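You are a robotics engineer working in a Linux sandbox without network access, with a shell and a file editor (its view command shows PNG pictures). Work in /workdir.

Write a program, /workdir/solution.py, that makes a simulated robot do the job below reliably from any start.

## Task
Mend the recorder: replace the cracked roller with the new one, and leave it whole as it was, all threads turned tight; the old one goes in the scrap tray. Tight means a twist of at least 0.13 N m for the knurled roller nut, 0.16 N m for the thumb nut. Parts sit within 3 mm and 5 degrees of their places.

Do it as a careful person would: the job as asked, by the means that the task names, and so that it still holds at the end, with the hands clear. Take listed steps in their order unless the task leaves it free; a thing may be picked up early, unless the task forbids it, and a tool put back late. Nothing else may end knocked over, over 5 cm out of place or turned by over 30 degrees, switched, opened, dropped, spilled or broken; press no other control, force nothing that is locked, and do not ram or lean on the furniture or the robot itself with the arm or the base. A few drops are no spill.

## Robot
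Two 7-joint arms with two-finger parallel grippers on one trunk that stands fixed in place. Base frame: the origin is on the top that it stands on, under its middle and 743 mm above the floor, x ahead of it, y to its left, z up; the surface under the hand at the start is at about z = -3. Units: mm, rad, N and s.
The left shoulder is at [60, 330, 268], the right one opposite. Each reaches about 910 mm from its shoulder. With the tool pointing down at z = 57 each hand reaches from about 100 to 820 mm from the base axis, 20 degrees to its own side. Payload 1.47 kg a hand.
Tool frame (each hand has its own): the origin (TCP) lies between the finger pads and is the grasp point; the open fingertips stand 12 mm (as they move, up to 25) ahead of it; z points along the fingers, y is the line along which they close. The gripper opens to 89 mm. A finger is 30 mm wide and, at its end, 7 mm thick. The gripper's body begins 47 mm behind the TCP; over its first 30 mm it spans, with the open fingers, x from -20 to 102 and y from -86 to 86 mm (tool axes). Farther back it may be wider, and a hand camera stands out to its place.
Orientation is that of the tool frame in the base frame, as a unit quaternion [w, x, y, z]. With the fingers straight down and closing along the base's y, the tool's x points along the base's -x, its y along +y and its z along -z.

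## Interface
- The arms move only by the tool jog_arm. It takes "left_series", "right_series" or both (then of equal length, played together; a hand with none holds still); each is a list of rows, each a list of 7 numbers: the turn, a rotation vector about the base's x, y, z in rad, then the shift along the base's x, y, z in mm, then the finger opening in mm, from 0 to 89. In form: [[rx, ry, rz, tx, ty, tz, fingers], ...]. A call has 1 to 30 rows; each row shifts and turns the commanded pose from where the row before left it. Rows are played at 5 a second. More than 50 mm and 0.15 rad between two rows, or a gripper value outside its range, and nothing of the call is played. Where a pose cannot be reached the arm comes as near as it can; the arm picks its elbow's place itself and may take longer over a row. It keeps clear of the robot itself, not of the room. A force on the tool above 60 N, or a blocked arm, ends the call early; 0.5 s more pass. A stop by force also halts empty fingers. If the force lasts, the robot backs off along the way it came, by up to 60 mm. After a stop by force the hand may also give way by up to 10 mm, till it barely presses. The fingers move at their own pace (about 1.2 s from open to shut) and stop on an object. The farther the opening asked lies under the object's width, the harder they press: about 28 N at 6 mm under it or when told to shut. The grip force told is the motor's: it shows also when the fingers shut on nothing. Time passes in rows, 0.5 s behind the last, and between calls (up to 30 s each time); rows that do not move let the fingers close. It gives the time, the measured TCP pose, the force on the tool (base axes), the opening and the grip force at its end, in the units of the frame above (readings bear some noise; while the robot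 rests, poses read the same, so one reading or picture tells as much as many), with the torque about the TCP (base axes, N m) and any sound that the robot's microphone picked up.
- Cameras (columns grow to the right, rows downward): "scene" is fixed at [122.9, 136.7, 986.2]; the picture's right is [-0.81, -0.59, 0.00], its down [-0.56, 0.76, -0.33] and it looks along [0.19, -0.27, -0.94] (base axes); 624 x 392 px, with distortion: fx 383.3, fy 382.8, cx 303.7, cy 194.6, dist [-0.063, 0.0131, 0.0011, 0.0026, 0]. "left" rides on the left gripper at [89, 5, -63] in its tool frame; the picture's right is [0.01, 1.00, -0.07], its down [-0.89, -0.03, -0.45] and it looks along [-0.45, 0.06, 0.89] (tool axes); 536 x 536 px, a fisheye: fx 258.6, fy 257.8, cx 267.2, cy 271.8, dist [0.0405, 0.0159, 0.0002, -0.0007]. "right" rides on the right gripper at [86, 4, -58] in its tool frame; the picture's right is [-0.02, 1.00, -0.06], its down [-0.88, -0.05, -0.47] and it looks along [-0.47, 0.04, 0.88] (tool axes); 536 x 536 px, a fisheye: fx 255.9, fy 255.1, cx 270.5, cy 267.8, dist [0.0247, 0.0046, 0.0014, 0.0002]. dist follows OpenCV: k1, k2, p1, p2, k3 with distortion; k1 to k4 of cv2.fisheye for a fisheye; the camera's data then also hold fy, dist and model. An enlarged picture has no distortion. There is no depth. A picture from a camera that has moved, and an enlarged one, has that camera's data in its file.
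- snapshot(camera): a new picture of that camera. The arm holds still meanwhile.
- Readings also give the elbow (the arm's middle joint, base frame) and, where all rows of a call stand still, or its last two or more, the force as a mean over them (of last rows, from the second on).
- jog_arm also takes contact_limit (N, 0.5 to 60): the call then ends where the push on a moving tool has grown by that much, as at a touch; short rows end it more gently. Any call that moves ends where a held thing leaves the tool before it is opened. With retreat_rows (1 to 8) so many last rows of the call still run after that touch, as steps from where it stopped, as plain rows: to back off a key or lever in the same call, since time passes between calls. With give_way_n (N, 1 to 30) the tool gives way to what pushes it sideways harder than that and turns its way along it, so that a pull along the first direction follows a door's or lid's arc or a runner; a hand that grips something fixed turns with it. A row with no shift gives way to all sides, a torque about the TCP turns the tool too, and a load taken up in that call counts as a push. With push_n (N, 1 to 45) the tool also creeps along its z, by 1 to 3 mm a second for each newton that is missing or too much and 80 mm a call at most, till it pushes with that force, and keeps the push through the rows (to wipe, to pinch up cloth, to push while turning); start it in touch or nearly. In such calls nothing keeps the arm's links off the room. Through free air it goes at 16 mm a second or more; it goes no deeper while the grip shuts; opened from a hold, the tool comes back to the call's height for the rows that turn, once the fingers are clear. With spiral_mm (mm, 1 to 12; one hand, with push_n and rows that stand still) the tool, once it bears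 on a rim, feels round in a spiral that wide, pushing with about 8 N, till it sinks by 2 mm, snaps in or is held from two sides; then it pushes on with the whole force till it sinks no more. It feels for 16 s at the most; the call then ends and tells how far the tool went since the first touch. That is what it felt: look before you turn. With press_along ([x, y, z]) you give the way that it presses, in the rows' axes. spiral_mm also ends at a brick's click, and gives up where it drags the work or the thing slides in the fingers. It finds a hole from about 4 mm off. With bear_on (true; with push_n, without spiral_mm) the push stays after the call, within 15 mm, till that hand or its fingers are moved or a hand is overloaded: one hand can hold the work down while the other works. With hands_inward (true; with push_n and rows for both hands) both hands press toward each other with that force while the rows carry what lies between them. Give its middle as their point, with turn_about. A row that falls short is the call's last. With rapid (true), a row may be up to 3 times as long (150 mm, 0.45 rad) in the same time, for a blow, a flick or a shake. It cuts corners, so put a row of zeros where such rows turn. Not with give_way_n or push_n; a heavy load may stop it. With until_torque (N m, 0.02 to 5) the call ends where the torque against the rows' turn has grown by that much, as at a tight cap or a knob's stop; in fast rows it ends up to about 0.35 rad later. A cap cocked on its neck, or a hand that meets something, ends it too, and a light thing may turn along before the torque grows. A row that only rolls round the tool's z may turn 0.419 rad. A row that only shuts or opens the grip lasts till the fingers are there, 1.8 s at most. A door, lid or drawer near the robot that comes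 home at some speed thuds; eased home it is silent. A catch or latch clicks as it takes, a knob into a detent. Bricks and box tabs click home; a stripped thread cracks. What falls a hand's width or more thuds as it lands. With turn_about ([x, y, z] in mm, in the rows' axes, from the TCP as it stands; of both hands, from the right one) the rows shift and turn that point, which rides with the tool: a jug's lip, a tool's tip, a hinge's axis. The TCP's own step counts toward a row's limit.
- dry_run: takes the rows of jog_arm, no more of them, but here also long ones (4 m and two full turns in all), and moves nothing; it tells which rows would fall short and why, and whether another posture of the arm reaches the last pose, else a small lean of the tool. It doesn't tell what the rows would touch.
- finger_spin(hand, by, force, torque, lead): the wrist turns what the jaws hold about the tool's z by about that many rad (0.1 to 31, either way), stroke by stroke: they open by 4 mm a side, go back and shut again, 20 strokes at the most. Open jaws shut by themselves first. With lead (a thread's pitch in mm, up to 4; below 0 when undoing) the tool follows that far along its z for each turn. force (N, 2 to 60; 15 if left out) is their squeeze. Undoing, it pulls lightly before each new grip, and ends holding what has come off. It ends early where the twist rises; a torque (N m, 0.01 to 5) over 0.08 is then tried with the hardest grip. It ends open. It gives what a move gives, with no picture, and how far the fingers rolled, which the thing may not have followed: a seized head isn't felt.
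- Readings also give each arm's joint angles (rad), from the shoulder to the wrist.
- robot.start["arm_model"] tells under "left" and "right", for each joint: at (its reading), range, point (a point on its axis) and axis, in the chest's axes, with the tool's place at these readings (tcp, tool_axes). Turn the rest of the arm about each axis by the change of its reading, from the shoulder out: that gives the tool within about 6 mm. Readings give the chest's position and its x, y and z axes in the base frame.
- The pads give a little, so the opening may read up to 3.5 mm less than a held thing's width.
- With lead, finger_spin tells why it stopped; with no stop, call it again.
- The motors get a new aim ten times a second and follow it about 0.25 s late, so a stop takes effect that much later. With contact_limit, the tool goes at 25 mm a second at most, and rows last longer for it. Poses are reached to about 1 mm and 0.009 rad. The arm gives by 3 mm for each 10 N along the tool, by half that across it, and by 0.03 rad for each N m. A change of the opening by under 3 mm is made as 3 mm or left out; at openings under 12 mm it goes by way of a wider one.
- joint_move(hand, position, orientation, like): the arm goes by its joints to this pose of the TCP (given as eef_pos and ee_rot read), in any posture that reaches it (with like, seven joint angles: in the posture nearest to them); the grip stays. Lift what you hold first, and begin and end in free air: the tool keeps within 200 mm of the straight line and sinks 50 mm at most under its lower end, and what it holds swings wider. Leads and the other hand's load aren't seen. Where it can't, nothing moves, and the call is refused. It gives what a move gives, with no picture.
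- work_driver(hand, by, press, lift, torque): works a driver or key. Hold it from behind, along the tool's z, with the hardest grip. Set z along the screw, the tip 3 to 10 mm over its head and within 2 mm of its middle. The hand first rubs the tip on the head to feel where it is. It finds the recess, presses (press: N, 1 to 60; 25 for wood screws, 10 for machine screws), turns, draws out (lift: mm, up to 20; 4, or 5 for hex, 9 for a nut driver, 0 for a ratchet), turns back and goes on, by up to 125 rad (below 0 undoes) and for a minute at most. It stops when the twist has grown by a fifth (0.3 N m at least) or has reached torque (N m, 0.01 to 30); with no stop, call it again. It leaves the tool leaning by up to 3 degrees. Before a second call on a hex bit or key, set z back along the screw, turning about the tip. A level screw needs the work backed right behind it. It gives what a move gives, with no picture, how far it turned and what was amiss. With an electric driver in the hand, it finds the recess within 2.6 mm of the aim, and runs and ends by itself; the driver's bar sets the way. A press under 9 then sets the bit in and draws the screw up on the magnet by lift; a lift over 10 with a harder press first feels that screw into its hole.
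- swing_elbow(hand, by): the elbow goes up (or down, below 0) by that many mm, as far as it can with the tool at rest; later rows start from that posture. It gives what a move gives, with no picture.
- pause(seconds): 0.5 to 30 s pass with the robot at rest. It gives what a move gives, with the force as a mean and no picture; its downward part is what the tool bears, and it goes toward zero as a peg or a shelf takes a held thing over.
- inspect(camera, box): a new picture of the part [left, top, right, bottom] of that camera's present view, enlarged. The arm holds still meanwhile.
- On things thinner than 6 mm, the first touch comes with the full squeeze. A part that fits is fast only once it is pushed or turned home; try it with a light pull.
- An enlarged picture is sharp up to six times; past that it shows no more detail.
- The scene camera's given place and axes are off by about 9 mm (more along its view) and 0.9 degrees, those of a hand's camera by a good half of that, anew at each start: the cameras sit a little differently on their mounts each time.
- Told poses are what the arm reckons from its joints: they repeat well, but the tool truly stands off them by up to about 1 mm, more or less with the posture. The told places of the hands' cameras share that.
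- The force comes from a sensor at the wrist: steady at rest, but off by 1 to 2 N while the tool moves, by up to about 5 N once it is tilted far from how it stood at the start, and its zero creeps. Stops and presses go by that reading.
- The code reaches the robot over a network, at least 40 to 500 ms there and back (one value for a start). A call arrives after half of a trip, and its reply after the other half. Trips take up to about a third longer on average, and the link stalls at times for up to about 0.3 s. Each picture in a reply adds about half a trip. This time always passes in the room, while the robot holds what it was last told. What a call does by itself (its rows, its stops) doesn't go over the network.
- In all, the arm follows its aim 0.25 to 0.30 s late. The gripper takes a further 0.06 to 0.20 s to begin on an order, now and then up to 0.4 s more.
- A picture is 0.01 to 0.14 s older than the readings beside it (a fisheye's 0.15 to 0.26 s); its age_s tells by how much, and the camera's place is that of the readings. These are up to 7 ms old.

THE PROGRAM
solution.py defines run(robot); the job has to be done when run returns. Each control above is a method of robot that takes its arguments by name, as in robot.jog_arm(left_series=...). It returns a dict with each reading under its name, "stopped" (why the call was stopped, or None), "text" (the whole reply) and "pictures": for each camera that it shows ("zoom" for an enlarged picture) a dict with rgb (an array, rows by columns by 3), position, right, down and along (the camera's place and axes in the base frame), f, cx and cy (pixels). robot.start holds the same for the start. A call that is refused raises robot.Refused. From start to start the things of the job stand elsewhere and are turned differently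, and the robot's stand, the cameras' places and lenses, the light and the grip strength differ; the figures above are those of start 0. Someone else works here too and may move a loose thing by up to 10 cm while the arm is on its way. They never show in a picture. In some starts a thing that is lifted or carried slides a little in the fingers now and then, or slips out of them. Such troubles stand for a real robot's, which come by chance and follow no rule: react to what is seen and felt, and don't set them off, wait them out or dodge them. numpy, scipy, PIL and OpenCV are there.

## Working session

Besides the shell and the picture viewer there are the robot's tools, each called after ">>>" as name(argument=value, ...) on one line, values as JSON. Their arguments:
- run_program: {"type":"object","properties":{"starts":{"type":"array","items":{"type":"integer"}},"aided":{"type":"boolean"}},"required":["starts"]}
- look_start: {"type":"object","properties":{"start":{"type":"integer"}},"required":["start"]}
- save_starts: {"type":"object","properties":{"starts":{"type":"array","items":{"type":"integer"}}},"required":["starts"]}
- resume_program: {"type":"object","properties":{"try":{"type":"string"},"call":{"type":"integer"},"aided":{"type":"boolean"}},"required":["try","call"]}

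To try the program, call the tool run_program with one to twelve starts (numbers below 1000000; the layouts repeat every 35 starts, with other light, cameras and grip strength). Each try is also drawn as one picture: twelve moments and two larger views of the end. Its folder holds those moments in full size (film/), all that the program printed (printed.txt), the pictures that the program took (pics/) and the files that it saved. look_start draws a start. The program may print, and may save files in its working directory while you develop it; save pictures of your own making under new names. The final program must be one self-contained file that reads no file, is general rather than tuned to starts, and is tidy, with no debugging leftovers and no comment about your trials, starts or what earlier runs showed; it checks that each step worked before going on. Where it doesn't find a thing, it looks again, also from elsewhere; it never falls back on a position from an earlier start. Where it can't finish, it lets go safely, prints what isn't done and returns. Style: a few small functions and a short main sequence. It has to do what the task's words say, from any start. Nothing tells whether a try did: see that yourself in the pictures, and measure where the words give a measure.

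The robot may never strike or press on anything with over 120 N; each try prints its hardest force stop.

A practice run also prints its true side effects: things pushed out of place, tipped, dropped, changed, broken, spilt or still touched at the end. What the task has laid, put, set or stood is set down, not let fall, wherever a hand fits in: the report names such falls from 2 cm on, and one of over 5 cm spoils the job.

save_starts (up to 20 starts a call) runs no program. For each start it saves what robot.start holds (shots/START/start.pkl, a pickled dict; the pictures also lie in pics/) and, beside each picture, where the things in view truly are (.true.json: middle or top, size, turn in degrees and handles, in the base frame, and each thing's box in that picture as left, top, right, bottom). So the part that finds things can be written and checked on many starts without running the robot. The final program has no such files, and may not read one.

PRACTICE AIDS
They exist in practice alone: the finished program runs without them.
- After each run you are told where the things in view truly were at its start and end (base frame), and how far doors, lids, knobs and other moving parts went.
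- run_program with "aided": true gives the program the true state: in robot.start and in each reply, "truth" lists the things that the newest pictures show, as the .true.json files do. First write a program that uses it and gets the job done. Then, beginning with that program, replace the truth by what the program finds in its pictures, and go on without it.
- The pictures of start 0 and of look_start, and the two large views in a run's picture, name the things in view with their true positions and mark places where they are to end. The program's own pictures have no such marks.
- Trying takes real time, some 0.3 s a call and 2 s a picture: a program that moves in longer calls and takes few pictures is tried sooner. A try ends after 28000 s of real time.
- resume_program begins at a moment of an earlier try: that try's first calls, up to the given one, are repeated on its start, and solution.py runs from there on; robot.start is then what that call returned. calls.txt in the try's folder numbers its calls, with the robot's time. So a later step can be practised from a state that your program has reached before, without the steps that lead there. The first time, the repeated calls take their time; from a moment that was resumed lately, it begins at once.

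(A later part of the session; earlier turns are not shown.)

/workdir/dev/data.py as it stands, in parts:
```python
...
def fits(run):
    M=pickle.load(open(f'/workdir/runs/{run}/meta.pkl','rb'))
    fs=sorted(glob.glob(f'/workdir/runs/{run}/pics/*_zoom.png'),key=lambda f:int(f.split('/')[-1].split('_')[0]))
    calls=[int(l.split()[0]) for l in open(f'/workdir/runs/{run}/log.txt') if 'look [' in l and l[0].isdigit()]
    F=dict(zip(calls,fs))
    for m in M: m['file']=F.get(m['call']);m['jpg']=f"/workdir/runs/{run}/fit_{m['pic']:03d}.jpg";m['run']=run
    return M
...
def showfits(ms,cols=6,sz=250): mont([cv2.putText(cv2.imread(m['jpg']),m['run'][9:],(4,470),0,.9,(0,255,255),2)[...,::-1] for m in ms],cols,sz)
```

>>> run_program(starts=[0,2,4,7,10,11,12,14,16,22,26,34], aided=true)

```text
start 0: the program ran to its end; ended at 1574 s after 903 calls; force stops 0; side effects: none; picture: runs/024_start0/film.png
truly, at the start (base frame, mm): new roller middle [386.0, -210.0, 17.0], turned -66.0 degrees; head cover middle [311.0, 34.0, 110.0], turned -92.0 degrees; thumb nut middle [314.0, 107.0, 131.0], turned -92.0 degrees; thumb nut middle [308.0, -38.0, 131.0], turned -92.0 degrees; scrap tray top [435.0, -278.0, 12.0], turned 72.0 degrees; scrap tray middle [435.0, -278.0, 19.0], turned 72.0 degrees; recorder middle [364.0, 32.0, 70.0], turned -92.0 degrees; leaflet middle [622.0, -229.0, 130.0], turned -92.0 degrees; recorder work board middle [368.0, 32.0, 3.0], turned -92.0 degrees
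truly, at the end (base frame, mm): head cover middle [310.0, 33.0, 110.0], turned -93.0 degrees; thumb nut middle [313.0, 107.0, 131.0], turned -56.0 degrees; thumb nut middle [307.0, -38.0, 131.0], turned -97.0 degrees; cracked roller middle [434.0, -278.0, 21.0], turned -32.0 degrees; scrap tray top [435.0, -278.0, 12.0], turned 72.0 degrees; scrap tray middle [435.0, -278.0, 19.0], turned 72.0 degrees; leaflet middle [622.0, -229.0, 130.0], turned -92.0 degrees
truly, parts that move: snare drum second tension screw turns from 0 (shut) to 360 (open) degrees: -0 at the start, -0 to -0 on the way, -0 at the end; snare drum third tension screw turns from 0 (shut) to 360 (open) degrees: -0 at the start, -0 to -0 on the way, -0 at the end; snare drum fourth tension screw turns from 0 (shut) to 360 (open) degrees: -0 at the start, -0 to -0 on the way, -0 at the end; music stand desk turns from 0 (shut) to 55 (open) degrees: 0 at the start, 0 to 0 on the way, 0 at the end
Trying again: the head cover slipped out of the fingers.
Trying again: the fingers missed the head cover.
Trying again: the fingers missed the head cover.
Trying again: the fingers missed the head cover.
Trying again: the fingers missed the head cover.
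Trying again: the head cover had to be turned over.
Trying again: the roller nut missed its pin.
The roller nut is tight at 0.19 N m.
Trying again: the head cover slipped out of the fingers.
Trying again: the head cover had to be turned over.
The left thumb nut is tight at 0.26 N m.
Trying again: the right thumb nut slipped out of the fingers.
The right thumb nut is tight at 0.27 N m.
The recorder is mended.
calls 903 t 1574.0 real 3006

start 2: the program ran to its end; ended at 481 s after 320 calls; force stops 0; side effects: none; picture: runs/024_start2/film.png
truly, at the start (base frame, mm): new roller middle [374.0, -147.0, 18.0], turned -171.0 degrees; head cover middle [306.0, 98.0, 107.0], turned -97.0 degrees; thumb nut middle [314.0, 167.0, 127.0], turned -97.0 degrees; thumb nut middle [298.0, 29.0, 127.0], turned -97.0 degrees; scrap tray top [426.0, -200.0, 13.0], turned -113.0 degrees; recorder middle [356.0, 92.0, 69.0], turned -97.0 degrees; scrap tray middle [426.0, -200.0, 20.0], turned -113.0 degrees; recorder work board middle [361.0, 91.0, 4.0], turned -97.0 degrees; leaflet middle [595.0, -187.0, 131.0], turned -97.0 degrees
truly, at the end (base frame, mm): new roller middle [374.0, -147.0, 18.0], turned -171.0 degrees; nylon washer middle [303.0, 69.0, 97.0], turned -97.0 degrees; head cover middle [357.0, 290.0, 62.0], turned -129.0 degrees; knurled roller nut middle [303.0, 69.0, 105.0], turned -97.0 degrees; thumb nut middle [491.0, 320.0, 16.0], turned 164.0 degrees; thumb nut middle [486.0, 280.0, 16.0], turned -38.0 degrees; cracked roller middle [303.0, 69.0, 86.0], turned -97.0 degrees; scrap tray top [426.0, -200.0, 13.0], turned -113.0 degrees; scrap tray middle [426.0, -200.0, 20.0], turned -113.0 degrees; leaflet middle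 [595.0, -187.0, 131.0], turned -97.0 degrees; music stand desk middle [729.0, -585.0, 260.0], turned to 0.0 degrees (shut 0.0, open 55.0); recorder middle [356.0, 92.0, 69.0], turned -97.0 degrees
truly, parts that move: music stand desk turns from 0 (shut) to 55 (open) degrees: 0 at the start, 0 to 0 on the way, 0 at the end; snare drum second tension screw turns from 0 (shut) to 360 (open) degrees: -0 at the start, -0 to -0 on the way, -0 at the end; snare drum third tension screw turns from 0 (shut) to 360 (open) degrees: -0 at the start, -0 to -0 on the way, -0 at the end
Trying again: the head cover slipped out of the fingers.
Trying again: the fingers missed the head cover.
Trying again: the fingers missed the head cover.
Trying again: the fingers missed the head cover.
Trying again: the fingers missed the head cover.
Trying again: the fingers missed the head cover.
Trying again: the fingers missed the head cover.
Trying again: the fingers missed the head cover.
Trying again: the fingers missed the head cover.
Trying again: the fingers missed the head cover.
Trying again: the fingers missed the head cover.
The recorder is not mended: the fingers missed the head cover. Not done: right thumb nut, left thumb nut, head cover, roller nut, washer, cracked roller, new roller.
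calls 320 t 480.5 real 1006

start 4: the program ran to its end; ended at 1082 s after 671 calls; force stops 0; side effects: none; picture: runs/024_start4/film.png
truly, at the start (base frame, mm): new roller middle [383.0, -87.0, 16.0], turned -36.0 degrees; head cover middle [266.0, 135.0, 107.0], turned -82.0 degrees; thumb nut middle [256.0, 205.0, 127.0], turned -82.0 degrees; thumb nut middle [276.0, 65.0, 127.0], turned -82.0 degrees; scrap tray top [471.0, -134.0, 12.0], turned 90.0 degrees; leaflet middle [619.0, -66.0, 129.0], turned -82.0 degrees; scrap tray middle [471.0, -134.0, 19.0], turned 90.0 degrees; recorder middle [317.0, 142.0, 68.0], turned -82.0 degrees; recorder work board middle [321.0, 143.0, 2.0], turned -82.0 degrees; microphone stand boom middle [872.0, 68.0, 321.0], turned to -0.0 degrees (shut 0.0, open 50.0)
truly, at the end (base frame, mm): new roller middle [383.0, -87.0, 16.0], turned -36.0 degrees; nylon washer middle [378.0, 482.0, 10.0], turned -36.0 degrees; head cover middle [274.0, 335.0, 62.0], turned -114.0 degrees; knurled roller nut middle [384.0, 441.0, 13.0], turned -114.0 degrees; thumb nut middle [390.0, 403.0, 14.0], turned 29.0 degrees; thumb nut middle [396.0, 363.0, 14.0], turned 152.0 degrees; cracked roller middle [417.0, -79.0, 16.0], turned -26.0 degrees; scrap tray top [471.0, -134.0, 12.0], turned 90.0 degrees; recorder middle [317.0, 142.0, 68.0], turned -82.0 degrees; scrap tray middle [471.0, -134.0, 19.0], turned 90.0 degrees; recorder work board middle [321.0, 143.0, 2.0], turned -82.0 degrees
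truly, parts that move: microphone stand boom turns from 0 (shut) to 50 (open) degrees: -0 at the start, -0 to -0 on the way, -0 at the end; snare drum third tension screw turns from 0 (shut) to 360 (open) degrees: -0 at the start, -0 to -0 on the way, -0 at the end; snare drum second tension screw turns from 0 (shut) to 360 (open) degrees: -0 at the start, -0 to -0 on the way, -0 at the end; snare drum fourth tension screw turns from 0 (shut) to 360 (open) degrees: -0 at the start, -0 to -0 on the way, -0 at the end; music stand desk turns from 0 (shut) to 55 (open) degrees: 0 at the start, 0 to 0 on the way, 0 at the end
Trying again: the right thumb nut slipped out of the fingers.
Trying again: the fingers cannot get down beside the right thumb nut.
Trying again: the head cover slipped out of the fingers.
Trying again: the fingers missed the head cover.
Trying again: the fingers missed the head cover.
Trying again: the fingers missed the head cover.
Trying again: the fingers missed the head cover.
Trying again: the fingers missed the head cover.
Trying again: the fingers missed the head cover.
Trying again: the fingers missed the head cover.
Trying again: the fingers missed the head cover.
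Trying again: the fingers missed the head cover.
Trying again: the fingers missed the head cover.
Trying again: the fingers missed the head cover.
Trying again: the fingers cannot get down beside the right thumb nut.
Trying again: the right thumb nut had to be turned over.
Trying again: the right thumb nut had to be turned over.
Trying again: the washer slipped out of the fingers.
Trying again: the cracked roller slipped out of the fingers.
Trying again: the fingers cannot get down beside the cracked roller.
Trying again: the fingers cannot get down beside the cracked roller.
Trying again: the fingers cannot get down beside the cracked roller.
Trying again: the fingers cannot get down beside the cracked roller.
Trying again: the fingers cannot get down beside the cracked roller.
Trying again: the fingers cannot get down beside the cracked roller.
Trying again: the fingers cannot get down beside the cracked roller.
Trying again: the fingers cannot get down beside the cracked roller.
Trying again: the fingers cannot get down beside the cracked roller.
Trying again: the fingers cannot get down beside the cracked roller.
The recorder is not mended: the fingers cannot get down beside the cracked roller. Not done: right thumb nut, left thumb nut, head cover, roller nut, washer, cracked roller, new roller.
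calls 671 t 1081.8 real 1977

start 7: the program ran to its end; ended at 1522 s after 839 calls; force stops 0; side effects: none; picture: runs/024_start7/film.png
truly, at the start (base frame, mm): new roller middle [414.0, -138.0, 20.0], turned -75.0 degrees; head cover middle [283.0, 101.0, 118.0], turned -81.0 degrees; thumb nut middle [270.0, 176.0, 139.0], turned -81.0 degrees; thumb nut middle [295.0, 27.0, 139.0], turned -81.0 degrees; scrap tray top [487.0, -167.0, 16.0], turned 98.0 degrees; recorder middle [337.0, 110.0, 76.0], turned -81.0 degrees; recorder work board middle [342.0, 111.0, 6.0], turned -81.0 degrees; scrap tray middle [487.0, -167.0, 23.0], turned 98.0 degrees; leaflet middle [644.0, -92.0, 133.0], turned -81.0 degrees
truly, at the end (base frame, mm): head cover middle [282.0, 99.0, 118.0], turned -81.0 degrees; thumb nut middle [270.0, 174.0, 139.0], turned -60.0 degrees; thumb nut middle [295.0, 25.0, 139.0], turned 136.0 degrees; cracked roller middle [489.0, -166.0, 25.0], turned -1.0 degrees; scrap tray top [487.0, -167.0, 16.0], turned 98.0 degrees; recorder middle [337.0, 109.0, 76.0], turned -80.0 degrees; scrap tray middle [487.0, -167.0, 23.0], turned 98.0 degrees; recorder work board middle [342.0, 110.0, 6.0], turned -81.0 degrees
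truly, parts that move: snare drum third tension screw turns from 0 (shut) to 360 (open) degrees: 0 at the start, 0 to 0 on the way, 0 at the end; snare drum second tension screw turns from 0 (shut) to 360 (open) degrees: 0 at the start, 0 to 0 on the way, 0 at the end; snare drum fourth tension screw turns from 0 (shut) to 360 (open) degrees: 0 at the start, 0 to 0 on the way, 0 at the end; music stand desk turns from 0 (shut) to 55 (open) degrees: 0 at the start, 0 to 0 on the way, 0 at the end
Trying again: the head cover slipped out of the fingers.
Trying again: the head cover had to be turned over.
The roller nut is tight at 0.24 N m.
Trying again: the head cover slipped out of the fingers.
Trying again: the head cover had to be turned over.
Trying again: the left thumb nut slipped out of the fingers.
Trying again: the left thumb nut had to be turned over.
Trying again: the left thumb nut had to be turned over.
The left thumb nut is tight at 0.26 N m.
The right thumb nut is tight at 0.26 N m.
The recorder is mended.
calls 839 t 1521.6 real 2990

start 10: the program ran to its end; ended at 1497 s after 775 calls; force stops 0; side effects: none; picture: runs/024_start10/film.png
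truly, at the start (base frame, mm): new roller middle [397.0, -115.0, 11.0], turned -164.0 degrees; head cover middle [267.0, 120.0, 108.0], turned -80.0 degrees; thumb nut middle [254.0, 194.0, 129.0], turned -80.0 degrees; thumb nut middle [280.0, 47.0, 129.0], turned -80.0 degrees; scrap tray top [476.0, -142.0, 7.0], turned 93.0 degrees; recorder middle [320.0, 130.0, 66.0], turned -80.0 degrees; scrap tray middle [476.0, -142.0, 14.0], turned 93.0 degrees; leaflet middle [628.0, -71.0, 123.0], turned -80.0 degrees; recorder work board middle [325.0, 130.0, -3.0], turned -80.0 degrees
truly, at the end (base frame, mm): new roller middle [272.0, 89.0, 85.0], turned 126.0 degrees; nylon washer middle [272.0, 90.0, 97.0], turned -80.0 degrees; head cover middle [289.0, 334.0, 61.0], turned -85.0 degrees; knurled roller nut middle [272.0, 89.0, 105.0], turned -134.0 degrees; thumb nut middle [390.0, 407.0, 9.0], turned -19.0 degrees; thumb nut middle [398.0, 365.0, 9.0], turned -6.0 degrees; cracked roller middle [479.0, -144.0, 15.0], turned 0.0 degrees; scrap tray top [476.0, -142.0, 7.0], turned 93.0 degrees; recorder middle [320.0, 129.0, 66.0], turned -80.0 degrees; recorder work board middle [325.0, 130.0, -3.0], turned -80.0 degrees; scrap tray middle [476.0, -142.0, 14.0], turned 93.0 degrees
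truly, parts that move: snare drum third tension screw turns from 0 (shut) to 360 (open) degrees: -0 at the start, -0 to -0 on the way, -0 at the end; snare drum second tension screw turns from 0 (shut) to 360 (open) degrees: -0 at the start, -0 to -0 on the way, -0 at the end; snare drum fourth tension screw turns from 0 (shut) to 360 (open) degrees: -0 at the start, -0 to -0 on the way, -0 at the end; music stand desk turns from 0 (shut) to 55 (open) degrees: 0 at the start, 0 to 0 on the way, 0 at the end
Trying again: the right thumb nut slipped out of the fingers.
Trying again: the fingers cannot get down beside the right thumb nut.
Trying again: the head cover slipped out of the fingers.
Trying again: the head cover had to be turned over.
Trying again: the washer slipped out of the fingers.
Trying again: the roller nut slipped out of the fingers.
Trying again: the roller nut missed its pin.
The roller nut is tight at 0.22 N m.
Trying again: the head cover slipped out of the fingers.
Trying again: the fingers cannot get down beside the head cover.
Trying again: the fingers cannot get down beside the head cover.
Trying again: the left hand did not get to [237. 187.  89.].
Trying again: the left hand did not get to [236. 187.  89.].
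Trying again: the left hand did not get to [235. 187.  89.].
Trying again: the left hand did not get to [233. 186.  84.].
Trying again: the left hand did not get to [233. 186.  88.].
Trying again: the left hand did not get to [233. 186.  88.].
Trying again: the left hand did not get to [233. 186.  88.].
Trying again: the left hand did not get to [233. 186.  88.].
The recorder is not mended: the left hand did not get to [233. 186.  88.]. Not done: right thumb nut, left thumb nut, head cover.
calls 775 t 1497.1 real 2688

start 11: the program ran to its end; ended at 409 s after 275 calls; force stops 0; side effects: none; picture: runs/024_start11/film.png
truly, at the start (base frame, mm): new roller middle [324.0, -165.0, 18.0], turned 77.0 degrees; head cover middle [226.0, 75.0, 114.0], turned -90.0 degrees; thumb nut middle [226.0, 149.0, 135.0], turned -90.0 degrees; thumb nut middle [226.0, 0.0, 135.0], turned -90.0 degrees; scrap tray top [290.0, -259.0, 13.0], turned 121.0 degrees; recorder middle [280.0, 74.0, 73.0], turned -90.0 degrees; leaflet middle [549.0, -176.0, 130.0], turned -90.0 degrees; scrap tray middle [290.0, -259.0, 19.0], turned 121.0 degrees; recorder work board middle [285.0, 74.0, 3.0], turned -90.0 degrees
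truly, at the end (base frame, mm): new roller middle [324.0, -165.0, 18.0], turned 77.0 degrees; nylon washer middle [226.0, 44.0, 103.0], turned -90.0 degrees; head cover middle [279.0, 174.0, 98.0], turned -85.0 degrees; knurled roller nut middle [226.0, 44.0, 111.0], turned -90.0 degrees; thumb nut middle [397.0, 337.0, 16.0], turned 113.0 degrees; thumb nut middle [397.0, 294.0, 16.0], turned 173.0 degrees; cracked roller middle [226.0, 44.0, 91.0], turned -90.0 degrees; scrap tray top [290.0, -259.0, 13.0], turned 121.0 degrees; scrap tray middle [290.0, -259.0, 19.0], turned 121.0 degrees; leaflet middle [549.0, -176.0, 130.0], turned -90.0 degrees; music stand desk middle [728.0, -556.0, 259.0], turned to 0.0 degrees (shut 0.0, open 55.0); recorder middle [280.0, 75.0, 73.0], turned -90.0 degrees
truly, parts that move: music stand desk turns from 0 (shut) to 55 (open) degrees: 0 at the start, 0 to 0 on the way, 0 at the end; snare drum third tension screw turns from 0 (shut) to 360 (open) degrees: -0 at the start, -0 to -0 on the way, -0 at the end; snare drum second tension screw turns from 0 (shut) to 360 (open) degrees: -0 at the start, -0 to -0 on the way, -0 at the end
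Trying again: the head cover slipped out of the fingers.
Trying again: the fingers cannot get down beside the head cover.
Trying again: the fingers cannot get down beside the head cover.
Trying again: the fingers cannot get down beside the head cover.
Trying again: the fingers cannot get down beside the head cover.
Trying again: the fingers cannot get down beside the head cover.
Trying again: the fingers cannot get down beside the head cover.
Trying again: the fingers cannot get down beside the head cover.
Trying again: the fingers cannot get down beside the head cover.
Trying again: the fingers cannot get down beside the head cover.
Trying again: the fingers cannot get down beside the head cover.
The recorder is not mended: the fingers cannot get down beside the head cover. Not done: right thumb nut, left thumb nut, head cover, roller nut, washer, cracked roller, new roller.
calls 275 t 409.3 real 928

start 12: the program ran to its end; ended at 407 s after 243 calls; force stops 0; side effects: none; picture: runs/024_start12/film.png
truly, at the start (base frame, mm): new roller middle [428.0, -115.0, 18.0], turned 15.0 degrees; head cover middle [285.0, 102.0, 104.0], turned -77.0 degrees; thumb nut middle [270.0, 167.0, 123.0], turned -77.0 degrees; thumb nut middle [301.0, 37.0, 123.0], turned -77.0 degrees; scrap tray top [505.0, -137.0, 14.0], turned 103.0 degrees; scrap tray middle [505.0, -137.0, 21.0], turned 103.0 degrees; recorder middle [332.0, 113.0, 67.0], turned -77.0 degrees; leaflet middle [652.0, -67.0, 132.0], turned -77.0 degrees; recorder work board middle [336.0, 114.0, 5.0], turned -77.0 degrees
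truly, at the end (base frame, mm): new roller middle [428.0, -115.0, 18.0], turned 15.0 degrees; nylon washer middle [291.0, 75.0, 94.0], turned -77.0 degrees; head cover middle [316.0, 178.0, 90.0], turned -79.0 degrees; knurled roller nut middle [291.0, 75.0, 102.0], turned -77.0 degrees; thumb nut middle [378.0, 365.0, 17.0], turned 24.0 degrees; thumb nut middle [387.0, 328.0, 17.0], turned 123.0 degrees; cracked roller middle [291.0, 75.0, 84.0], turned -77.0 degrees; scrap tray top [505.0, -137.0, 14.0], turned 103.0 degrees; recorder middle [331.0, 113.0, 67.0], turned -77.0 degrees; scrap tray middle [505.0, -137.0, 21.0], turned 103.0 degrees; recorder work board middle [336.0, 114.0, 5.0], turned -77.0 degrees
truly, parts that move: snare drum third tension screw turns from 0 (shut) to 360 (open) degrees: -0 at the start, -0 to -0 on the way, -0 at the end; snare drum second tension screw turns from 0 (shut) to 360 (open) degrees: -0 at the start, -0 to -0 on the way, -0 at the end
Trying again: the head cover slipped out of the fingers.
Trying again: the left hand did not get to [311. 178. 129.].
Trying again: the left hand did not get to [311. 178. 129.].
Trying again: the left hand did not get to [311. 178. 129.].
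Trying again: the left hand did not get to [312. 179. 129.].
Trying again: the left hand did not get to [312. 179. 128.].
Trying again: the left hand did not get to [312. 179. 129.].
Trying again: the left hand did not get to [311. 179. 129.].
Trying again: the left hand did not get to [312. 179. 129.].
Trying again: the left hand did not get to [312. 179. 129.].
Trying again: the left hand did not get to [312. 179. 126.].
The recorder is not mended: the left hand did not get to [312. 179. 129.]. Not done: right thumb nut, left thumb nut, head cover, roller nut, washer, cracked roller, new roller.
calls 243 t 407.1 real 955

start 14: the program ran to its end; ended at 1577 s after 1015 calls; force stops 0; side effects: reeler thumb0 on the floor; picture: runs/024_start14/film.png
truly, at the start (base frame, mm): new roller middle [340.0, -198.0, 16.0], turned -8.0 degrees; head cover middle [277.0, 59.0, 108.0], turned -94.0 degrees; thumb nut middle [282.0, 130.0, 128.0], turned -94.0 degrees; thumb nut middle [272.0, -13.0, 128.0], turned -94.0 degrees; scrap tray top [407.0, -253.0, 11.0], turned 87.0 degrees; recorder middle [329.0, 55.0, 69.0], turned -94.0 degrees; recorder work board middle [333.0, 54.0, 2.0], turned -94.0 degrees; scrap tray middle [407.0, -253.0, 18.0], turned 87.0 degrees; leaflet middle [579.0, -214.0, 128.0], turned -94.0 degrees
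truly, at the end (base frame, mm): new roller middle [340.0, -198.0, 16.0], turned -8.0 degrees; nylon washer middle [275.0, 29.0, 97.0], turned -94.0 degrees; head cover middle [374.0, 323.0, 21.0], turned -94.0 degrees; knurled roller nut middle [275.0, 29.0, 106.0], turned -94.0 degrees; thumb nut middle [454.0, 256.0, 14.0], turned 157.0 degrees; cracked roller middle [275.0, 29.0, 86.0], turned -94.0 degrees; scrap tray top [407.0, -253.0, 11.0], turned 87.0 degrees; scrap tray middle [407.0, -253.0, 18.0], turned 87.0 degrees; leaflet middle [579.0, -214.0, 128.0], turned -94.0 degrees; music stand desk middle [731.0, -606.0, 258.0], turned to 0.0 degrees (shut 0.0, open 55.0); snare drum second tension screw middle [345.0, 618.0, -41.0], turned to 0.0 degrees (shut 0.0, open 360.0); recorder middle [329.0, 55.0, 69.0], turned -94.0 degrees
truly, parts that move: music stand desk turns from 0 (shut) to 55 (open) degrees: 0 at the start, 0 to 0 on the way, 0 at the end; snare drum second tension screw turns from 0 (shut) to 360 (open) degrees: 0 at the start, 0 to 0 on the way, 0 at the end; snare drum third tension screw turns from 0 (shut) to 360 (open) degrees: 0 at the start, 0 to 0 on the way, 0 at the end; snare drum first tension screw turns from 0 (shut) to 360 (open) degrees: 0 at the start, 0 to 0 on the way, 0 at the end; snare drum fourth tension screw turns from 0 (shut) to 360 (open) degrees: 0 at the start, 0 to 0 on the way, 0 at the end; microphone stand boom turns from 0 (shut) to 50 (open) degrees: -0 at the start, -0 to -0 on the way, -0 at the end
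Trying again: the left thumb nut slipped out of the fingers.
Trying again: the fingers cannot get down beside the left thumb nut.
Trying again: the head cover slipped out of the fingers.
Trying again: the head cover slipped out of the fingers.
Trying again: the left hand did not get to [374. 326. 250.].
Trying again: the head cover slipped out of the fingers.
Trying again: the fingers cannot get down beside the left thumb nut.
Trying again: the fingers cannot get down beside the left thumb nut.
Trying again: the left hand did not get to [391. 226.  83.].
Trying again: the left hand did not get to [393. 226.  84.].
Trying again: the left hand did not get to [392. 226.  83.].
Trying again: the left hand did not get to [347. 229.  80.].
Trying again: the left hand did not get to [348. 227.  67.].
Trying again: the left hand did not get to [391. 226.  83.].
Trying again: the left hand did not get to [392. 226.  82.].
Trying again: the left hand did not get to [347. 229.  81.].
Trying again: the left hand did not get to [391. 226.  83.].
Trying again: the left hand did not get to [348. 229.  81.].
Trying again: the left hand did not get to [391. 226.  82.].
Trying again: the left hand did not get to [348. 227.  67.].
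Trying again: the left hand did not get to [348. 229.  81.].
Trying again: the left hand did not get to [348. 229.  81.].
Trying again: the left hand did not get to [391. 226.  82.].
Trying again: the left hand did not get to [391. 226.  82.].
Trying again: the left hand did not get to [392. 226.  82.].
Trying again: the fingers cannot get down beside the left thumb nut.
The recorder is not mended: the fingers cannot get down beside the left thumb nut. Not done: right thumb nut, left thumb nut, head cover, roller nut, washer, cracked roller, new roller.
calls 1015 t 1576.5 real 3119

start 16: the program ran to its end; ended at 1517 s after 922 calls; force stops 0; side effects: none; picture: runs/024_start16/film.png
truly, at the start (base frame, mm): new roller middle [351.0, -250.0, 11.0], turned 50.0 degrees; head cover middle [301.0, 28.0, 110.0], turned -95.0 degrees; thumb nut middle [307.0, 104.0, 131.0], turned -95.0 degrees; thumb nut middle [294.0, -48.0, 131.0], turned -95.0 degrees; scrap tray top [439.0, -308.0, 6.0], turned 99.0 degrees; scrap tray middle [439.0, -308.0, 13.0], turned 99.0 degrees; leaflet middle [603.0, -249.0, 123.0], turned -95.0 degrees; recorder middle [356.0, 23.0, 67.0], turned -95.0 degrees; recorder work board middle [361.0, 23.0, -4.0], turned -95.0 degrees
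truly, at the end (base frame, mm): new roller middle [298.0, -4.0, 86.0], turned -20.0 degrees; nylon washer middle [298.0, -4.0, 98.0], turned -95.0 degrees; head cover middle [365.0, 216.0, 71.0], turned -119.0 degrees; knurled roller nut middle [298.0, -4.0, 107.0], turned 126.0 degrees; thumb nut middle [509.0, 280.0, 9.0], turned -151.0 degrees; thumb nut middle [497.0, 236.0, 9.0], turned 9.0 degrees; cracked roller middle [439.0, -310.0, 15.0], turned -15.0 degrees; scrap tray top [439.0, -308.0, 6.0], turned 99.0 degrees; scrap tray middle [439.0, -308.0, 13.0], turned 99.0 degrees; leaflet middle [603.0, -249.0, 123.0], turned -95.0 degrees; snare drum second tension screw middle [380.0, 586.0, -46.0], turned to -0.0 degrees (shut 0.0, open 360.0)
truly, parts that move: snare drum second tension screw turns from 0 (shut) to 360 (open) degrees: -0 at the start, -0 to -0 on the way, -0 at the end; snare drum third tension screw turns from 0 (shut) to 360 (open) degrees: -0 at the start, -0 to -0 on the way, -0 at the end; snare drum fourth tension screw turns from 0 (shut) to 360 (open) degrees: -0 at the start, -0 to -0 on the way, -0 at the end; music stand desk turns from 0 (shut) to 55 (open) degrees: 0 at the start, 0 to 0 on the way, 0 at the end; microphone stand boom clamp turns from 0 (shut) to 180 (open) degrees: 39.9 at the start, 39.9 to 39.9 on the way, 39.9 at the end; microphone stand boom turns from 0 (shut) to 50 (open) degrees: -0 at the start, -0 to -0 on the way, -0 at the end
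Trying again: the head cover slipped out of the fingers.
The roller nut is tight at 0.21 N m.
Trying again: the head cover slipped out of the fingers.
Trying again: the left hand did not get to [273. -52.  77.].
Trying again: the fingers missed the head cover.
Trying again: the fingers missed the head cover.
Trying again: the fingers missed the head cover.
Trying again: the fingers missed the head cover.
Trying again: the fingers missed the head cover.
Trying again: the fingers missed the head cover.
Trying again: the fingers missed the head cover.
Trying again: the fingers cannot get down beside the head cover.
Trying again: the fingers missed the head cover.
The recorder is not mended: the fingers missed the head cover. Not done: right thumb nut, left thumb nut, head cover.
calls 922 t 1517.0 real 2574

start 22: the program ran to its end; ended at 978 s after 603 calls; force stops 0; side effects: none; picture: runs/024_start22/film.png
truly, at the start (base frame, mm): new roller middle [333.0, -247.0, 18.0], turned 141.0 degrees; head cover middle [273.0, 22.0, 110.0], turned -95.0 degrees; thumb nut middle [279.0, 94.0, 130.0], turned -95.0 degrees; thumb nut middle [267.0, -49.0, 130.0], turned -95.0 degrees; scrap tray top [404.0, -283.0, 14.0], turned 95.0 degrees; recorder middle [325.0, 18.0, 71.0], turned -95.0 degrees; leaflet middle [571.0, -255.0, 130.0], turned -95.0 degrees; recorder work board middle [329.0, 18.0, 3.0], turned -95.0 degrees; scrap tray middle [404.0, -283.0, 21.0], turned 95.0 degrees
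truly, at the end (base frame, mm): new roller middle [270.0, -8.0, 88.0], turned -139.0 degrees; nylon washer middle [270.0, -8.0, 99.0], turned -96.0 degrees; head cover middle [337.0, 116.0, 95.0], turned -103.0 degrees; knurled roller nut middle [270.0, -8.0, 108.0], turned -22.0 degrees; thumb nut middle [457.0, 256.0, 16.0], turned 152.0 degrees; thumb nut middle [454.0, 216.0, 16.0], turned 151.0 degrees; cracked roller middle [405.0, -285.0, 22.0], turned -5.0 degrees; scrap tray top [404.0, -283.0, 14.0], turned 95.0 degrees; scrap tray middle [404.0, -283.0, 21.0], turned 95.0 degrees; leaflet middle [571.0, -255.0, 130.0], turned -95.0 degrees; music stand desk middle [717.0, -649.0, 259.0], turned to 0.0 degrees (shut 0.0, open 55.0)
truly, parts that move: music stand desk turns from 0 (shut) to 55 (open) degrees: 0 at the start, 0 to 0 on the way, 0 at the end; snare drum second tension screw turns from 0 (shut) to 360 (open) degrees: -0 at the start, -0 to -0 on the way, -0 at the end; snare drum third tension screw turns from 0 (shut) to 360 (open) degrees: -0 at the start, -0 to -0 on the way, -0 at the end; snare drum fourth tension screw turns from 0 (shut) to 360 (open) degrees: -0 at the start, -0 to -0 on the way, -0 at the end
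Trying again: the head cover slipped out of the fingers.
The roller nut is tight at 0.26 N m.
Trying again: the head cover sticks.
Trying again: the head cover slipped out of the fingers.
Trying again: the fingers cannot get down beside the head cover.
Trying again: the fingers cannot get down beside the head cover.
Trying again: the fingers cannot get down beside the head cover.
Trying again: the fingers cannot get down beside the head cover.
Trying again: the fingers cannot get down beside the head cover.
Trying again: the fingers cannot get down beside the head cover.
Trying again: the fingers cannot get down beside the head cover.
Trying again: the fingers cannot get down beside the head cover.
Trying again: the fingers cannot get down beside the head cover.
The recorder is not mended: the fingers cannot get down beside the head cover. Not done: right thumb nut, left thumb nut, head cover.
calls 603 t 978.2 real 1797

start 26: the program ran to its end; ended at 1422 s after 739 calls; force stops 0; side effects: none; picture: runs/024_start26/film.png
truly, at the start (base frame, mm): new roller middle [336.0, -260.0, 20.0], turned 144.0 degrees; head cover middle [306.0, -23.0, 115.0], turned -104.0 degrees; thumb nut middle [324.0, 49.0, 136.0], turned -104.0 degrees; thumb nut middle [288.0, -95.0, 136.0], turned -104.0 degrees; scrap tray top [381.0, -348.0, 15.0], turned 75.0 degrees; recorder middle [358.0, -36.0, 74.0], turned -104.0 degrees; leaflet middle [559.0, -344.0, 132.0], turned -104.0 degrees; recorder work board middle [363.0, -37.0, 5.0], turned -104.0 degrees; scrap tray middle [381.0, -348.0, 22.0], turned 75.0 degrees
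truly, at the end (base frame, mm): new roller middle [298.0, -54.0, 93.0], turned -45.0 degrees; nylon washer middle [298.0, -53.0, 104.0], turned -104.0 degrees; head cover middle [390.0, 181.0, 65.0], turned -132.0 degrees; knurled roller nut middle [299.0, -53.0, 113.0], turned 14.0 degrees; thumb nut middle [532.0, 187.0, 18.0], turned 86.0 degrees; thumb nut middle [521.0, 145.0, 18.0], turned 94.0 degrees; cracked roller middle [380.0, -348.0, 24.0], turned -24.0 degrees; scrap tray top [381.0, -348.0, 15.0], turned 75.0 degrees; leaflet middle [559.0, -344.0, 132.0], turned -104.0 degrees; scrap tray middle [381.0, -348.0, 22.0], turned 75.0 degrees; snare drum second tension screw middle [471.0, 516.0, -37.0], turned to -0.0 degrees (shut 0.0, open 360.0)
truly, parts that move: snare drum second tension screw turns from 0 (shut) to 360 (open) degrees: -0 at the start, -0 to -0 on the way, -0 at the end; snare drum third tension screw turns from 0 (shut) to 360 (open) degrees: -0 at the start, -0 to -0 on the way, -0 at the end; snare drum fourth tension screw turns from 0 (shut) to 360 (open) degrees: -0 at the start, -0 to -0 on the way, -0 at the end; music stand desk turns from 0 (shut) to 55 (open) degrees: 0 at the start, 0 to 0 on the way, 0 at the end
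Trying again: the head cover slipped out of the fingers.
The roller nut is tight at 0.20 N m.
Trying again: the head cover slipped out of the fingers.
Trying again: the fingers missed the head cover.
Trying again: the fingers missed the head cover.
Trying again: the fingers missed the head cover.
Trying again: the fingers missed the head cover.
Trying again: the fingers missed the head cover.
Trying again: the fingers missed the head cover.
Trying again: the fingers missed the head cover.
Trying again: the fingers missed the head cover.
Trying again: the fingers missed the head cover.
Trying again: the fingers missed the head cover.
The recorder is not mended: the fingers missed the head cover. Not done: right thumb nut, left thumb nut, head cover.
calls 739 t 1421.5 real 2481

start 34: the program ran to its end; ended at 933 s after 474 calls; force stops 0; side effects: none; picture: runs/024_start34/film.png
truly, at the start (base frame, mm): new roller middle [434.0, -67.0, 11.0], turned -90.0 degrees; head cover middle [300.0, 134.0, 107.0], turned -80.0 degrees; thumb nut middle [287.0, 207.0, 128.0], turned -80.0 degrees; thumb nut middle [313.0, 60.0, 128.0], turned -80.0 degrees; scrap tray top [515.0, -151.0, 6.0], turned 116.0 degrees; recorder middle [353.0, 143.0, 66.0], turned -80.0 degrees; scrap tray middle [515.0, -151.0, 13.0], turned 116.0 degrees; leaflet middle [661.0, -58.0, 123.0], turned -80.0 degrees; recorder work board middle [358.0, 144.0, -4.0], turned -80.0 degrees
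truly, at the end (base frame, mm): new roller middle [305.0, 104.0, 84.0], turned 81.0 degrees; nylon washer middle [364.0, 329.0, 11.0], turned 123.0 degrees; head cover middle [331.0, 427.0, 16.0], turned -80.0 degrees; knurled roller nut middle [417.0, 460.0, 8.0], turned -48.0 degrees; thumb nut middle [424.0, 419.0, 9.0], turned 152.0 degrees; thumb nut middle [431.0, 376.0, 9.0], turned 13.0 degrees; cracked roller middle [516.0, -152.0, 15.0], turned 0.0 degrees; scrap tray top [515.0, -151.0, 6.0], turned 116.0 degrees; recorder middle [353.0, 143.0, 66.0], turned -80.0 degrees; recorder work board middle [358.0, 144.0, -4.0], turned -80.0 degrees; scrap tray middle [515.0, -151.0, 13.0], turned 116.0 degrees
truly, parts that move: snare drum third tension screw turns from 0 (shut) to 360 (open) degrees: -0 at the start, -0 to -0 on the way, -0 at the end; snare drum second tension screw turns from 0 (shut) to 360 (open) degrees: -0 at the start, -0 to -0 on the way, -0 at the end; music stand desk turns from 0 (shut) to 55 (open) degrees: 0 at the start, 0 to 0 on the way, 0 at the end
Trying again: the head cover slipped out of the fingers.
Trying again: the washer slipped out of the fingers.
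Trying again: the left hand did not get to [365. 329.  43.].
Trying again: the left hand did not get to [365. 329.  42.].
Trying again: the left hand did not get to [365. 329.  44.].
Trying again: the left hand did not get to [366. 330.  45.].
Trying again: the left hand did not get to [365. 329.  44.].
Trying again: the left hand did not get to [366. 329.  46.].
Trying again: the left hand did not get to [366. 329.  43.].
Trying again: the left hand did not get to [366. 329.  40.].
Trying again: the left hand did not get to [366. 329.  45.].
Trying again: the left hand did not get to [366. 329.  43.].
The recorder is not mended: the left hand did not get to [366. 329.  45.]. Not done: right thumb nut, left thumb nut, head cover, roller nut, washer.
calls 474 t 932.6 real 1605
```

```bash
cd /workdir/runs && grep -nE "DROP|=====|TROUBLE|TRUE thumb" 024_start14/log.txt | cut -c1-150 | awk '{k=$0; sub(/^[0-9]+:/,"",k)} k!=p{print} {p=k}' | head -40; for s in 0 10; do n=$(grep -n "missed its pin" 024_start$s/log.txt | head -1 | cut -d: -f1); head -$n 024_start$s/log.txt | grep -A1 "find_seat.*look" | grep fit | tail -4; sed -n "$((n-7)),${n}p" 024_start$s/log.txt | grep -v "look \[" | cut -c1-170; done
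```

```text
3:      TRUE thumb nut [282.0, 130.0, 128.0] yaw -94.0 tilt 0 [122.0, 135.0]
4:      TRUE thumb nut [272.0, -13.0, 128.0] yaw -94.0 tilt 0 [122.0, 135.0]
8:===== get_bearings  call 0 t 0 seat 
85:===== take_off right thumb nut call 49 t 70.0 seat [271.98 -12.62 134.84  -0.07   0.     0.  ]
135:      TRUE thumb nut [454.0, 256.0, 14.0] yaw 157.0 tilt 0 [7.0, 20.0]
138:===== take_off left thumb nut call 97 t 171.7 seat [282.19 130.1  134.84  -0.07   0.     0.  ]
178:TROUBLE the left thumb nut slipped out of the fingers
182:      TRUE thumb nut [852.0, 490.0, -734.0] yaw -42.0 tilt 180 [-740.0, -727.0]
490:TROUBLE the fingers cannot get down beside the left thumb nut
491:===== take_off head cover call 367 t 558.4 seat [277.08  58.74 121.92  -0.07   0.     0.  ]
509:DROP head cover [373.5, 327.2, 176.8]
515:TROUBLE the head cover slipped out of the fingers
545:TROUBLE the left hand did not get to [374. 326. 250.]
574:TROUBLE the head cover slipped out of the fingers
608:===== take_off left thumb nut call 462 t 742.4 seat [282.19 130.1  134.84  -0.07   0.     0.  ]
766:TROUBLE the fingers cannot get down beside the left thumb nut
905:TROUBLE the left hand did not get to [391. 226.  83.]
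932:TROUBLE the left hand did not get to [393. 226.  84.]
959:TROUBLE the left hand did not get to [392. 226.  83.]
986:TROUBLE the left hand did not get to [347. 229.  80.]
1001:TROUBLE the left hand did not get to [348. 227.  67.]
1016:TROUBLE the left hand did not get to [391. 226.  83.]
1031:TROUBLE the left hand did not get to [392. 226.  82.]
1073:TROUBLE the left hand did not get to [347. 229.  81.]
1088:TROUBLE the left hand did not get to [391. 226.  83.]
1103:TROUBLE the left hand did not get to [348. 229.  81.]
1118:TROUBLE the left hand did not get to [391. 226.  82.]
1165:TROUBLE the left hand did not get to [348. 227.  67.]
1205:TROUBLE the left hand did not get to [348. 229.  81.]
1269:TROUBLE the left hand did not get to [391. 226.  82.]
1299:TROUBLE the left hand did not get to [392. 226.  82.]
1385:TROUBLE the fingers cannot get down beside the left thumb nut
453 put_on>find_seat>spot>best_fit>scout>look [208, 298, 270, 349] (536, 536)
   fit 64 [309.43   3.75 108.46] d [-0.09 -0.15  0.54] ang [83.3  0.   0. ] score 0.77
487 put_on>find_seat>spot>best_fit>scout>look [207, 296, 269, 347] (536, 536)
   fit 71 [309.38   1.99 106.83] d [-0.14 -1.9  -1.09] ang [82.9  0.   0. ] score 0.63
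      TRUE knurled roller nut [310.0, 3.0, 117.0] yaw -117.0 tilt 0 [111.0, 122.0]
   fit 75 [310.2    2.68 122.1 ] d [ 0.57 -0.26 -0.11] ang [121.8   0.    0. ] score 0.65
      TRUE knurled roller nut [310.0, 3.0, 116.0] yaw -117.0 tilt 0 [111.0, 122.0]
   fit 76 [310.13   2.63 121.8 ] d [ 0.51 -0.3  -0.41] ang [121.8  -0.    0.1] score 0.64
510 871.9 l put_on>start_thread>touch>feel [310.0, 2.7, 137.5] tl [ 2 -1] j7 2.801 op 18.9 F [0.7, -0.1, 0.3] Mz 0.0 stopped in row 2 (left hand): the force on the tool c
TROUBLE the roller nut missed its pin
504 put_on>find_seat>spot>best_fit>scout>look [225, 264, 289, 318] (536, 536)
   fit 77 [271.98  88.22 104.55] d [ 0.31 -1.46 -0.64] ang [96.7  0.   0. ] score 0.70
525 put_on>find_seat>spot>best_fit>scout>look [225, 265, 289, 319] (536, 536)
   fit 79 [271.75  88.1  104.56] d [-0.18 -0.62 -0.62] ang [96.5  0.   0. ] score 0.69
553 1075.8 l put_on>settle>move>steer [278.4, 81.0, 135.8] tl [-4 -3] j7 2.843 op 19.6 F [-0.2, 0.0, 0.3] Mz 0.0
      TRUE knurled roller nut [272.0, 89.0, 113.0] yaw 38.0 tilt 0 [108.0, 119.0]
   fit 86 [272.44  88.48 118.84] d [ 0.54 -0.43 -0.85] ang [123.7   0.    0. ] score 0.59
   fit 87 [272.81  87.96 118.35] d [ 0.91 -0.94 -1.33] ang [123.7  -0.5  -0.7] score 0.60
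556 1078.6 l put_on>start_thread>touch>feel [278.2, 81.1, 135.0] tl [-3 -5] j7 2.841 op 19.6 F [-0.4, 0.2, 0.6] Mz -0.01 stopped in row 3 (left hand): the force on the to
TROUBLE the roller nut missed its pin
```

```bash
cd /workdir/runs && for s in 0 2 4 16 26; do echo S$s; grep -B3 "missed the head" 024_start$s/log.txt | grep "grasp>grip" | head -3 | sed 's/.*grasp>grip//' | cut -c1-110; grep "TRUE head cover" 024_start$s/log.txt | tail -1;  grep -A1 "identify>look_closely.*look \[" 024_start$s/log.txt | grep fit | head -2; done; for s in 0 7 10; do grep -B3 "tip_over>travel" 024_start$s/log.txt | grep "grasp>grip" | sed 's/.*grasp>grip//'| head -2; done
```

```text
S0
 [405.9, 257.9, 72.3] tl [3 0] j7 1.026 op 58.9 F [-0.2, 0.2, 0.4] Mz -0.01
 [405.1, 261.0, 69.3] tl [-1  2] j7 1.018 op 58.9 F [0.0, -0.2, 0.5] Mz -0.01
 [404.6, 263.3, 69.7] tl [0 3] j7 1.009 op 58.4 F [0.0, -0.2, 0.4] Mz 0.0
      TRUE head cover [310.0, 33.0, 110.0] yaw -93.0 tilt 0 [97.0, 124.0]
181 take_off>pick_up>seize>locate>identify>look_closely>spot>best_fit>scout>look [133, 126, 342, 499] (536, 536)
   fit 33 [404.18 251.33  70.87] d [ 4.18 10.03 -2.54] ang [-16.4   5.1  -4.7] score 0.57
S2
 [386.9, 284.5, 75.1] tl [4 0] j7 0.976 op 57.3 F [-0.2, -0.1, 0.6] Mz -0.02
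 [385.8, 286.5, 76.4] tl [ 1 -2] j7 0.963 op 56.8 F [0.2, 0.4, 0.3] Mz 0.01
 [383.5, 285.7, 75.8] tl [4 0] j7 0.958 op 57.3 F [0.3, 1.0, 3.2] Mz -0.04
      TRUE head cover [359.0, 288.0, 63.0] yaw -129.0 tilt 30 [10.0, 117.0]
166 take_off>pick_up>seize>locate>identify>look_closely>spot>best_fit>scout>look [182, 90, 401, 463] (536, 536)
   fit 33 [378.59 275.35  62.12] d [3.17 1.95 7.27] ang [-36.2   1.2   0.1] score 0.39
S4
 [300.2, 339.2, 81.5] tl [-1  4] j7 0.944 op 57.6 F [-0.4, -0.2, 0.1] Mz 0.0
 [300.2, 342.8, 81.6] tl [-2 -1] j7 0.911 op 57.2 F [-0.4, -0.5, 0.1] Mz 0.02
 [298.9, 341.5, 77.1] tl [4 1] j7 0.92 op 58.0 F [0.0, 0.1, 0.0] Mz 0.03
      TRUE head cover [274.0, 335.0, 62.0] yaw -114.0 tilt 30 [8.0, 117.0]
99 take_off>pick_up>seize>locate>identify>look_closely>spot>best_fit>scout>look [239, 248, 344, 330] (536, 536)
186 take_off>pick_up>seize>uncover>take_off>pick_up>seize>locate>identify>look_closely>spot>best_fit>scout>look [188, 87, 386, 443] (536, 536)
S16
 [381.0, 221.0, 97.6] tl [-1  2] j7 1.356 op 60.5 F [0.2, -0.3, 0.3] Mz 0.05
 [382.2, 226.5, 90.2] tl [0 0] j7 1.347 op 60.7 F [-0.1, 0.4, 2.5] Mz 0.03
 [380.7, 226.5, 90.0] tl [1 3] j7 1.349 op 60.7 F [0.4, -0.5, 0.4] Mz 0.04
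      TRUE head cover [366.0, 214.0, 72.0] yaw -119.0 tilt 38 [2.0, 142.0]
179 take_off>pick_up>seize>locate>identify>look_closely>spot>best_fit>scout>look [178, 123, 392, 510] (536, 536)
207 take_off>pick_up>seize>locate>identify>look_closely>spot>best_fit>scout>look [157, 84, 424, 451] (536, 536)
S26
 [413.8, 175.1, 71.1] tl [0 0] j7 1.25 op 61.3 F [-2.6, 1.2, 4.4] Mz 0.0
 [412.9, 177.1, 78.7] tl [-2 -1] j7 1.154 op 60.8 F [0.1, 0.3, -0.3] Mz 0.01
 [414.4, 180.3, 73.7] tl [-3 -3] j7 1.173 op 60.8 F [-0.7, 0.2, 0.5] Mz 0.04
      TRUE head cover [391.0, 179.0, 65.0] yaw -132.0 tilt 27 [11.0, 120.0]
184 take_off>pick_up>seize>locate>identify>look_closely>spot>best_fit>scout>look [140, 47, 431, 439] (536, 536)
   fit 33 [385.74  -9.47 119.65] d [0.63 0.82 0.43] ang [-15.3  -0.3  -0.1] score 0.74
 [399.0, 265.4, 68.1] tl [ 1 -4] j7 1.009 op 56.8 F [0.4, 0.2, 0.1] Mz 0.01
 [386.4, 249.4, 80.5] tl [0 3] j7 1.836 op 54.5 F [0.2, 0.2, 0.2] Mz -0.01
 [339.8, 356.2, 84.3] tl [ 2 -1] j7 1.339 op 56.7 F [0.5, -0.2, 0.4] Mz 0.01
 [313.2, 360.7, 81.9] tl [3 0] j7 1.398 op 58.0 F [0.2, 0.2, 2.8] Mz 0.04
 [293.7, 383.5, 66.9] tl [ 2 -1] j7 1.847 op 57.1 F [0.1, 0.7, -0.7] Mz 0.01
```

```bash
cd /workdir/runs && grep -B1 "beside the cracked" 024_start4/log.txt | grep straddle | sed 's/.*straddle//' | cut -c1-110; grep "TRUE cracked" 024_start4/log.txt | tail -3;  for s in 10 11 12 22; do grep "TRUE head cover" 024_start$s/log.txt | tail -1; grep -B1 -E "beside the head|did not get" 024_start$s/log.txt | grep -E "straddle|hover" | head -2| sed 's/.*seize//' | cut -c1-130;  done; cd ../dev; cat > c9.py <<'E'
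from data import *
ms=[]
for s,part in ((4,'cracked roller'),(10,'head cover'),(11,'head cover'),(12,'head cover'),(22,'head cover'),(34,'washer')):
    M=[m for m in fits(f'024_start{s}') if m['part']==part and 'look_closely' in m['where']]
    ms.append([M[-9],M[-1]])
showfits([m[0] for m in ms]+[m[1] for m in ms])
E
python3 c9.py
```

```text
>touch>feel [462.9, -132.9, 35.5] tl [ 0 -2] j7 -2.656 op 40.0 F [-0.4, 0.6, 0.3] Mz 0.01 stopped in row 10 (r
>touch>feel [461.3, -133.0, 35.8] tl [-4  4] j7 -2.698 op 40.0 F [-0.4, 0.9, -0.3] Mz 0.0 stopped in row 11 (r
>touch>feel [462.4, -132.6, 35.9] tl [-2  0] j7 -2.585 op 40.0 F [-0.4, 0.7, 0.0] Mz 0.0 stopped in row 11 (ri
>touch>feel [462.2, -133.0, 35.9] tl [-4 -2] j7 -2.642 op 40.0 F [-1.5, 0.5, 1.9] Mz 0.02 stopped in row 10 (r
>touch>feel [464.3, -133.7, 35.8] tl [-6  0] j7 -2.67 op 40.0 F [-0.6, 0.6, 0.2] Mz 0.01 stopped in row 10 (ri
>touch>feel [462.8, -132.4, 35.5] tl [-2  0] j7 -2.56 op 40.0 F [-0.5, 0.8, -0.2] Mz 0.01 stopped in row 11 (r
>touch>feel [462.0, -132.9, 35.5] tl [0 0] j7 -2.62 op 40.0 F [-0.5, 0.4, 0.4] Mz 0.01 stopped in row 10 (righ
>touch>feel [462.7, -132.6, 35.8] tl [-2  2] j7 -2.585 op 40.0 F [-0.6, 0.3, 0.0] Mz 0.0 stopped in row 10 (ri
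>touch>feel [462.7, -132.5, 35.7] tl [-2 -4] j7 -2.492 op 40.0 F [-0.4, 0.1, 0.6] Mz 0.0 stopped in row 10 (ri
>touch>feel [462.6, -132.8, 35.5] tl [ 0 -2] j7 -2.602 op 40.0 F [-0.5, 0.4, 0.1] Mz -0.01 stopped in row 11 (
>touch>feel [462.1, -133.5, 35.5] tl [-2  2] j7 -2.564 op 40.0 F [-1.1, 0.1, 0.8] Mz -0.02 stopped in row 10 (
      TRUE cracked roller [271.0, 106.0, 85.0] yaw -82.0 tilt 0 [77.0, 94.0]
      TRUE cracked roller [270.0, 106.0, 85.0] yaw -82.0 tilt 0 [77.0, 94.0]
      TRUE cracked roller [417.0, -79.0, 16.0] yaw -26.0 tilt 0 [8.0, 24.0]
      TRUE head cover [289.0, 334.0, 61.0] yaw -85.0 tilt 31 [2.0, 120.0]
>straddle>touch>feel [241.1, 188.5, 94.8] tl [-5 -3] j7 1.951 op 70.3 F [0.6, 0.0, 1.3] Mz -0.03 stopped in row 5 (left hand): the
>straddle>touch>feel [238.9, 187.6, 94.9] tl [-3  0] j7 1.965 op 70.3 F [0.6, -0.7, 0.9] Mz -0.01 stopped in row 3 (left hand): th
      TRUE head cover [279.0, 174.0, 98.0] yaw -85.0 tilt 15 [77.0, 119.0]
>straddle>touch>feel [275.8, 175.3, 109.0] tl [4 2] j7 1.456 op 69.9 F [-1.1, 0.4, 1.8] Mz 0.03 stopped in row 10 (left hand): the
>straddle>touch>feel [276.6, 175.6, 109.1] tl [0 3] j7 1.457 op 69.9 F [-0.8, 0.6, 2.2] Mz 0.03 stopped in row 10 (left hand): the
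      TRUE head cover [316.0, 178.0, 90.0] yaw -79.0 tilt 15 [72.0, 108.0]
>straddle>settle>move>steer [311.3, 178.0, 136.1] tl [ 2 -1] j7 1.859 op 64.0 F [-0.1, -0.2, 0.8] Mz 0.0 stopped in row 2 (left ha
>straddle>settle>move>steer [312.1, 178.7, 135.3] tl [-10  -2] j7 1.857 op 64.0 F [-0.4, 0.4, 0.7] Mz 0.0 stopped in row 2 (left h
      TRUE head cover [337.0, 116.0, 95.0] yaw -103.0 tilt 15 [75.0, 115.0]
>straddle>touch>feel [335.2, 116.7, 107.4] tl [3 0] j7 1.747 op 67.2 F [-0.2, 0.0, 0.0] Mz -0.01 stopped in row 10 (left hand): th
>straddle>touch>feel [335.8, 117.2, 107.4] tl [3 0] j7 1.768 op 67.2 F [-0.8, 0.5, 1.7] Mz -0.01 stopped in row 10 (left hand): thTraceback (most recent call last):
  File "/workdir/dev/c9.py", line 5, in <module>
    ms.append([M[-9],M[-1]])
               ~^^^^
IndexError: list index out of range
```

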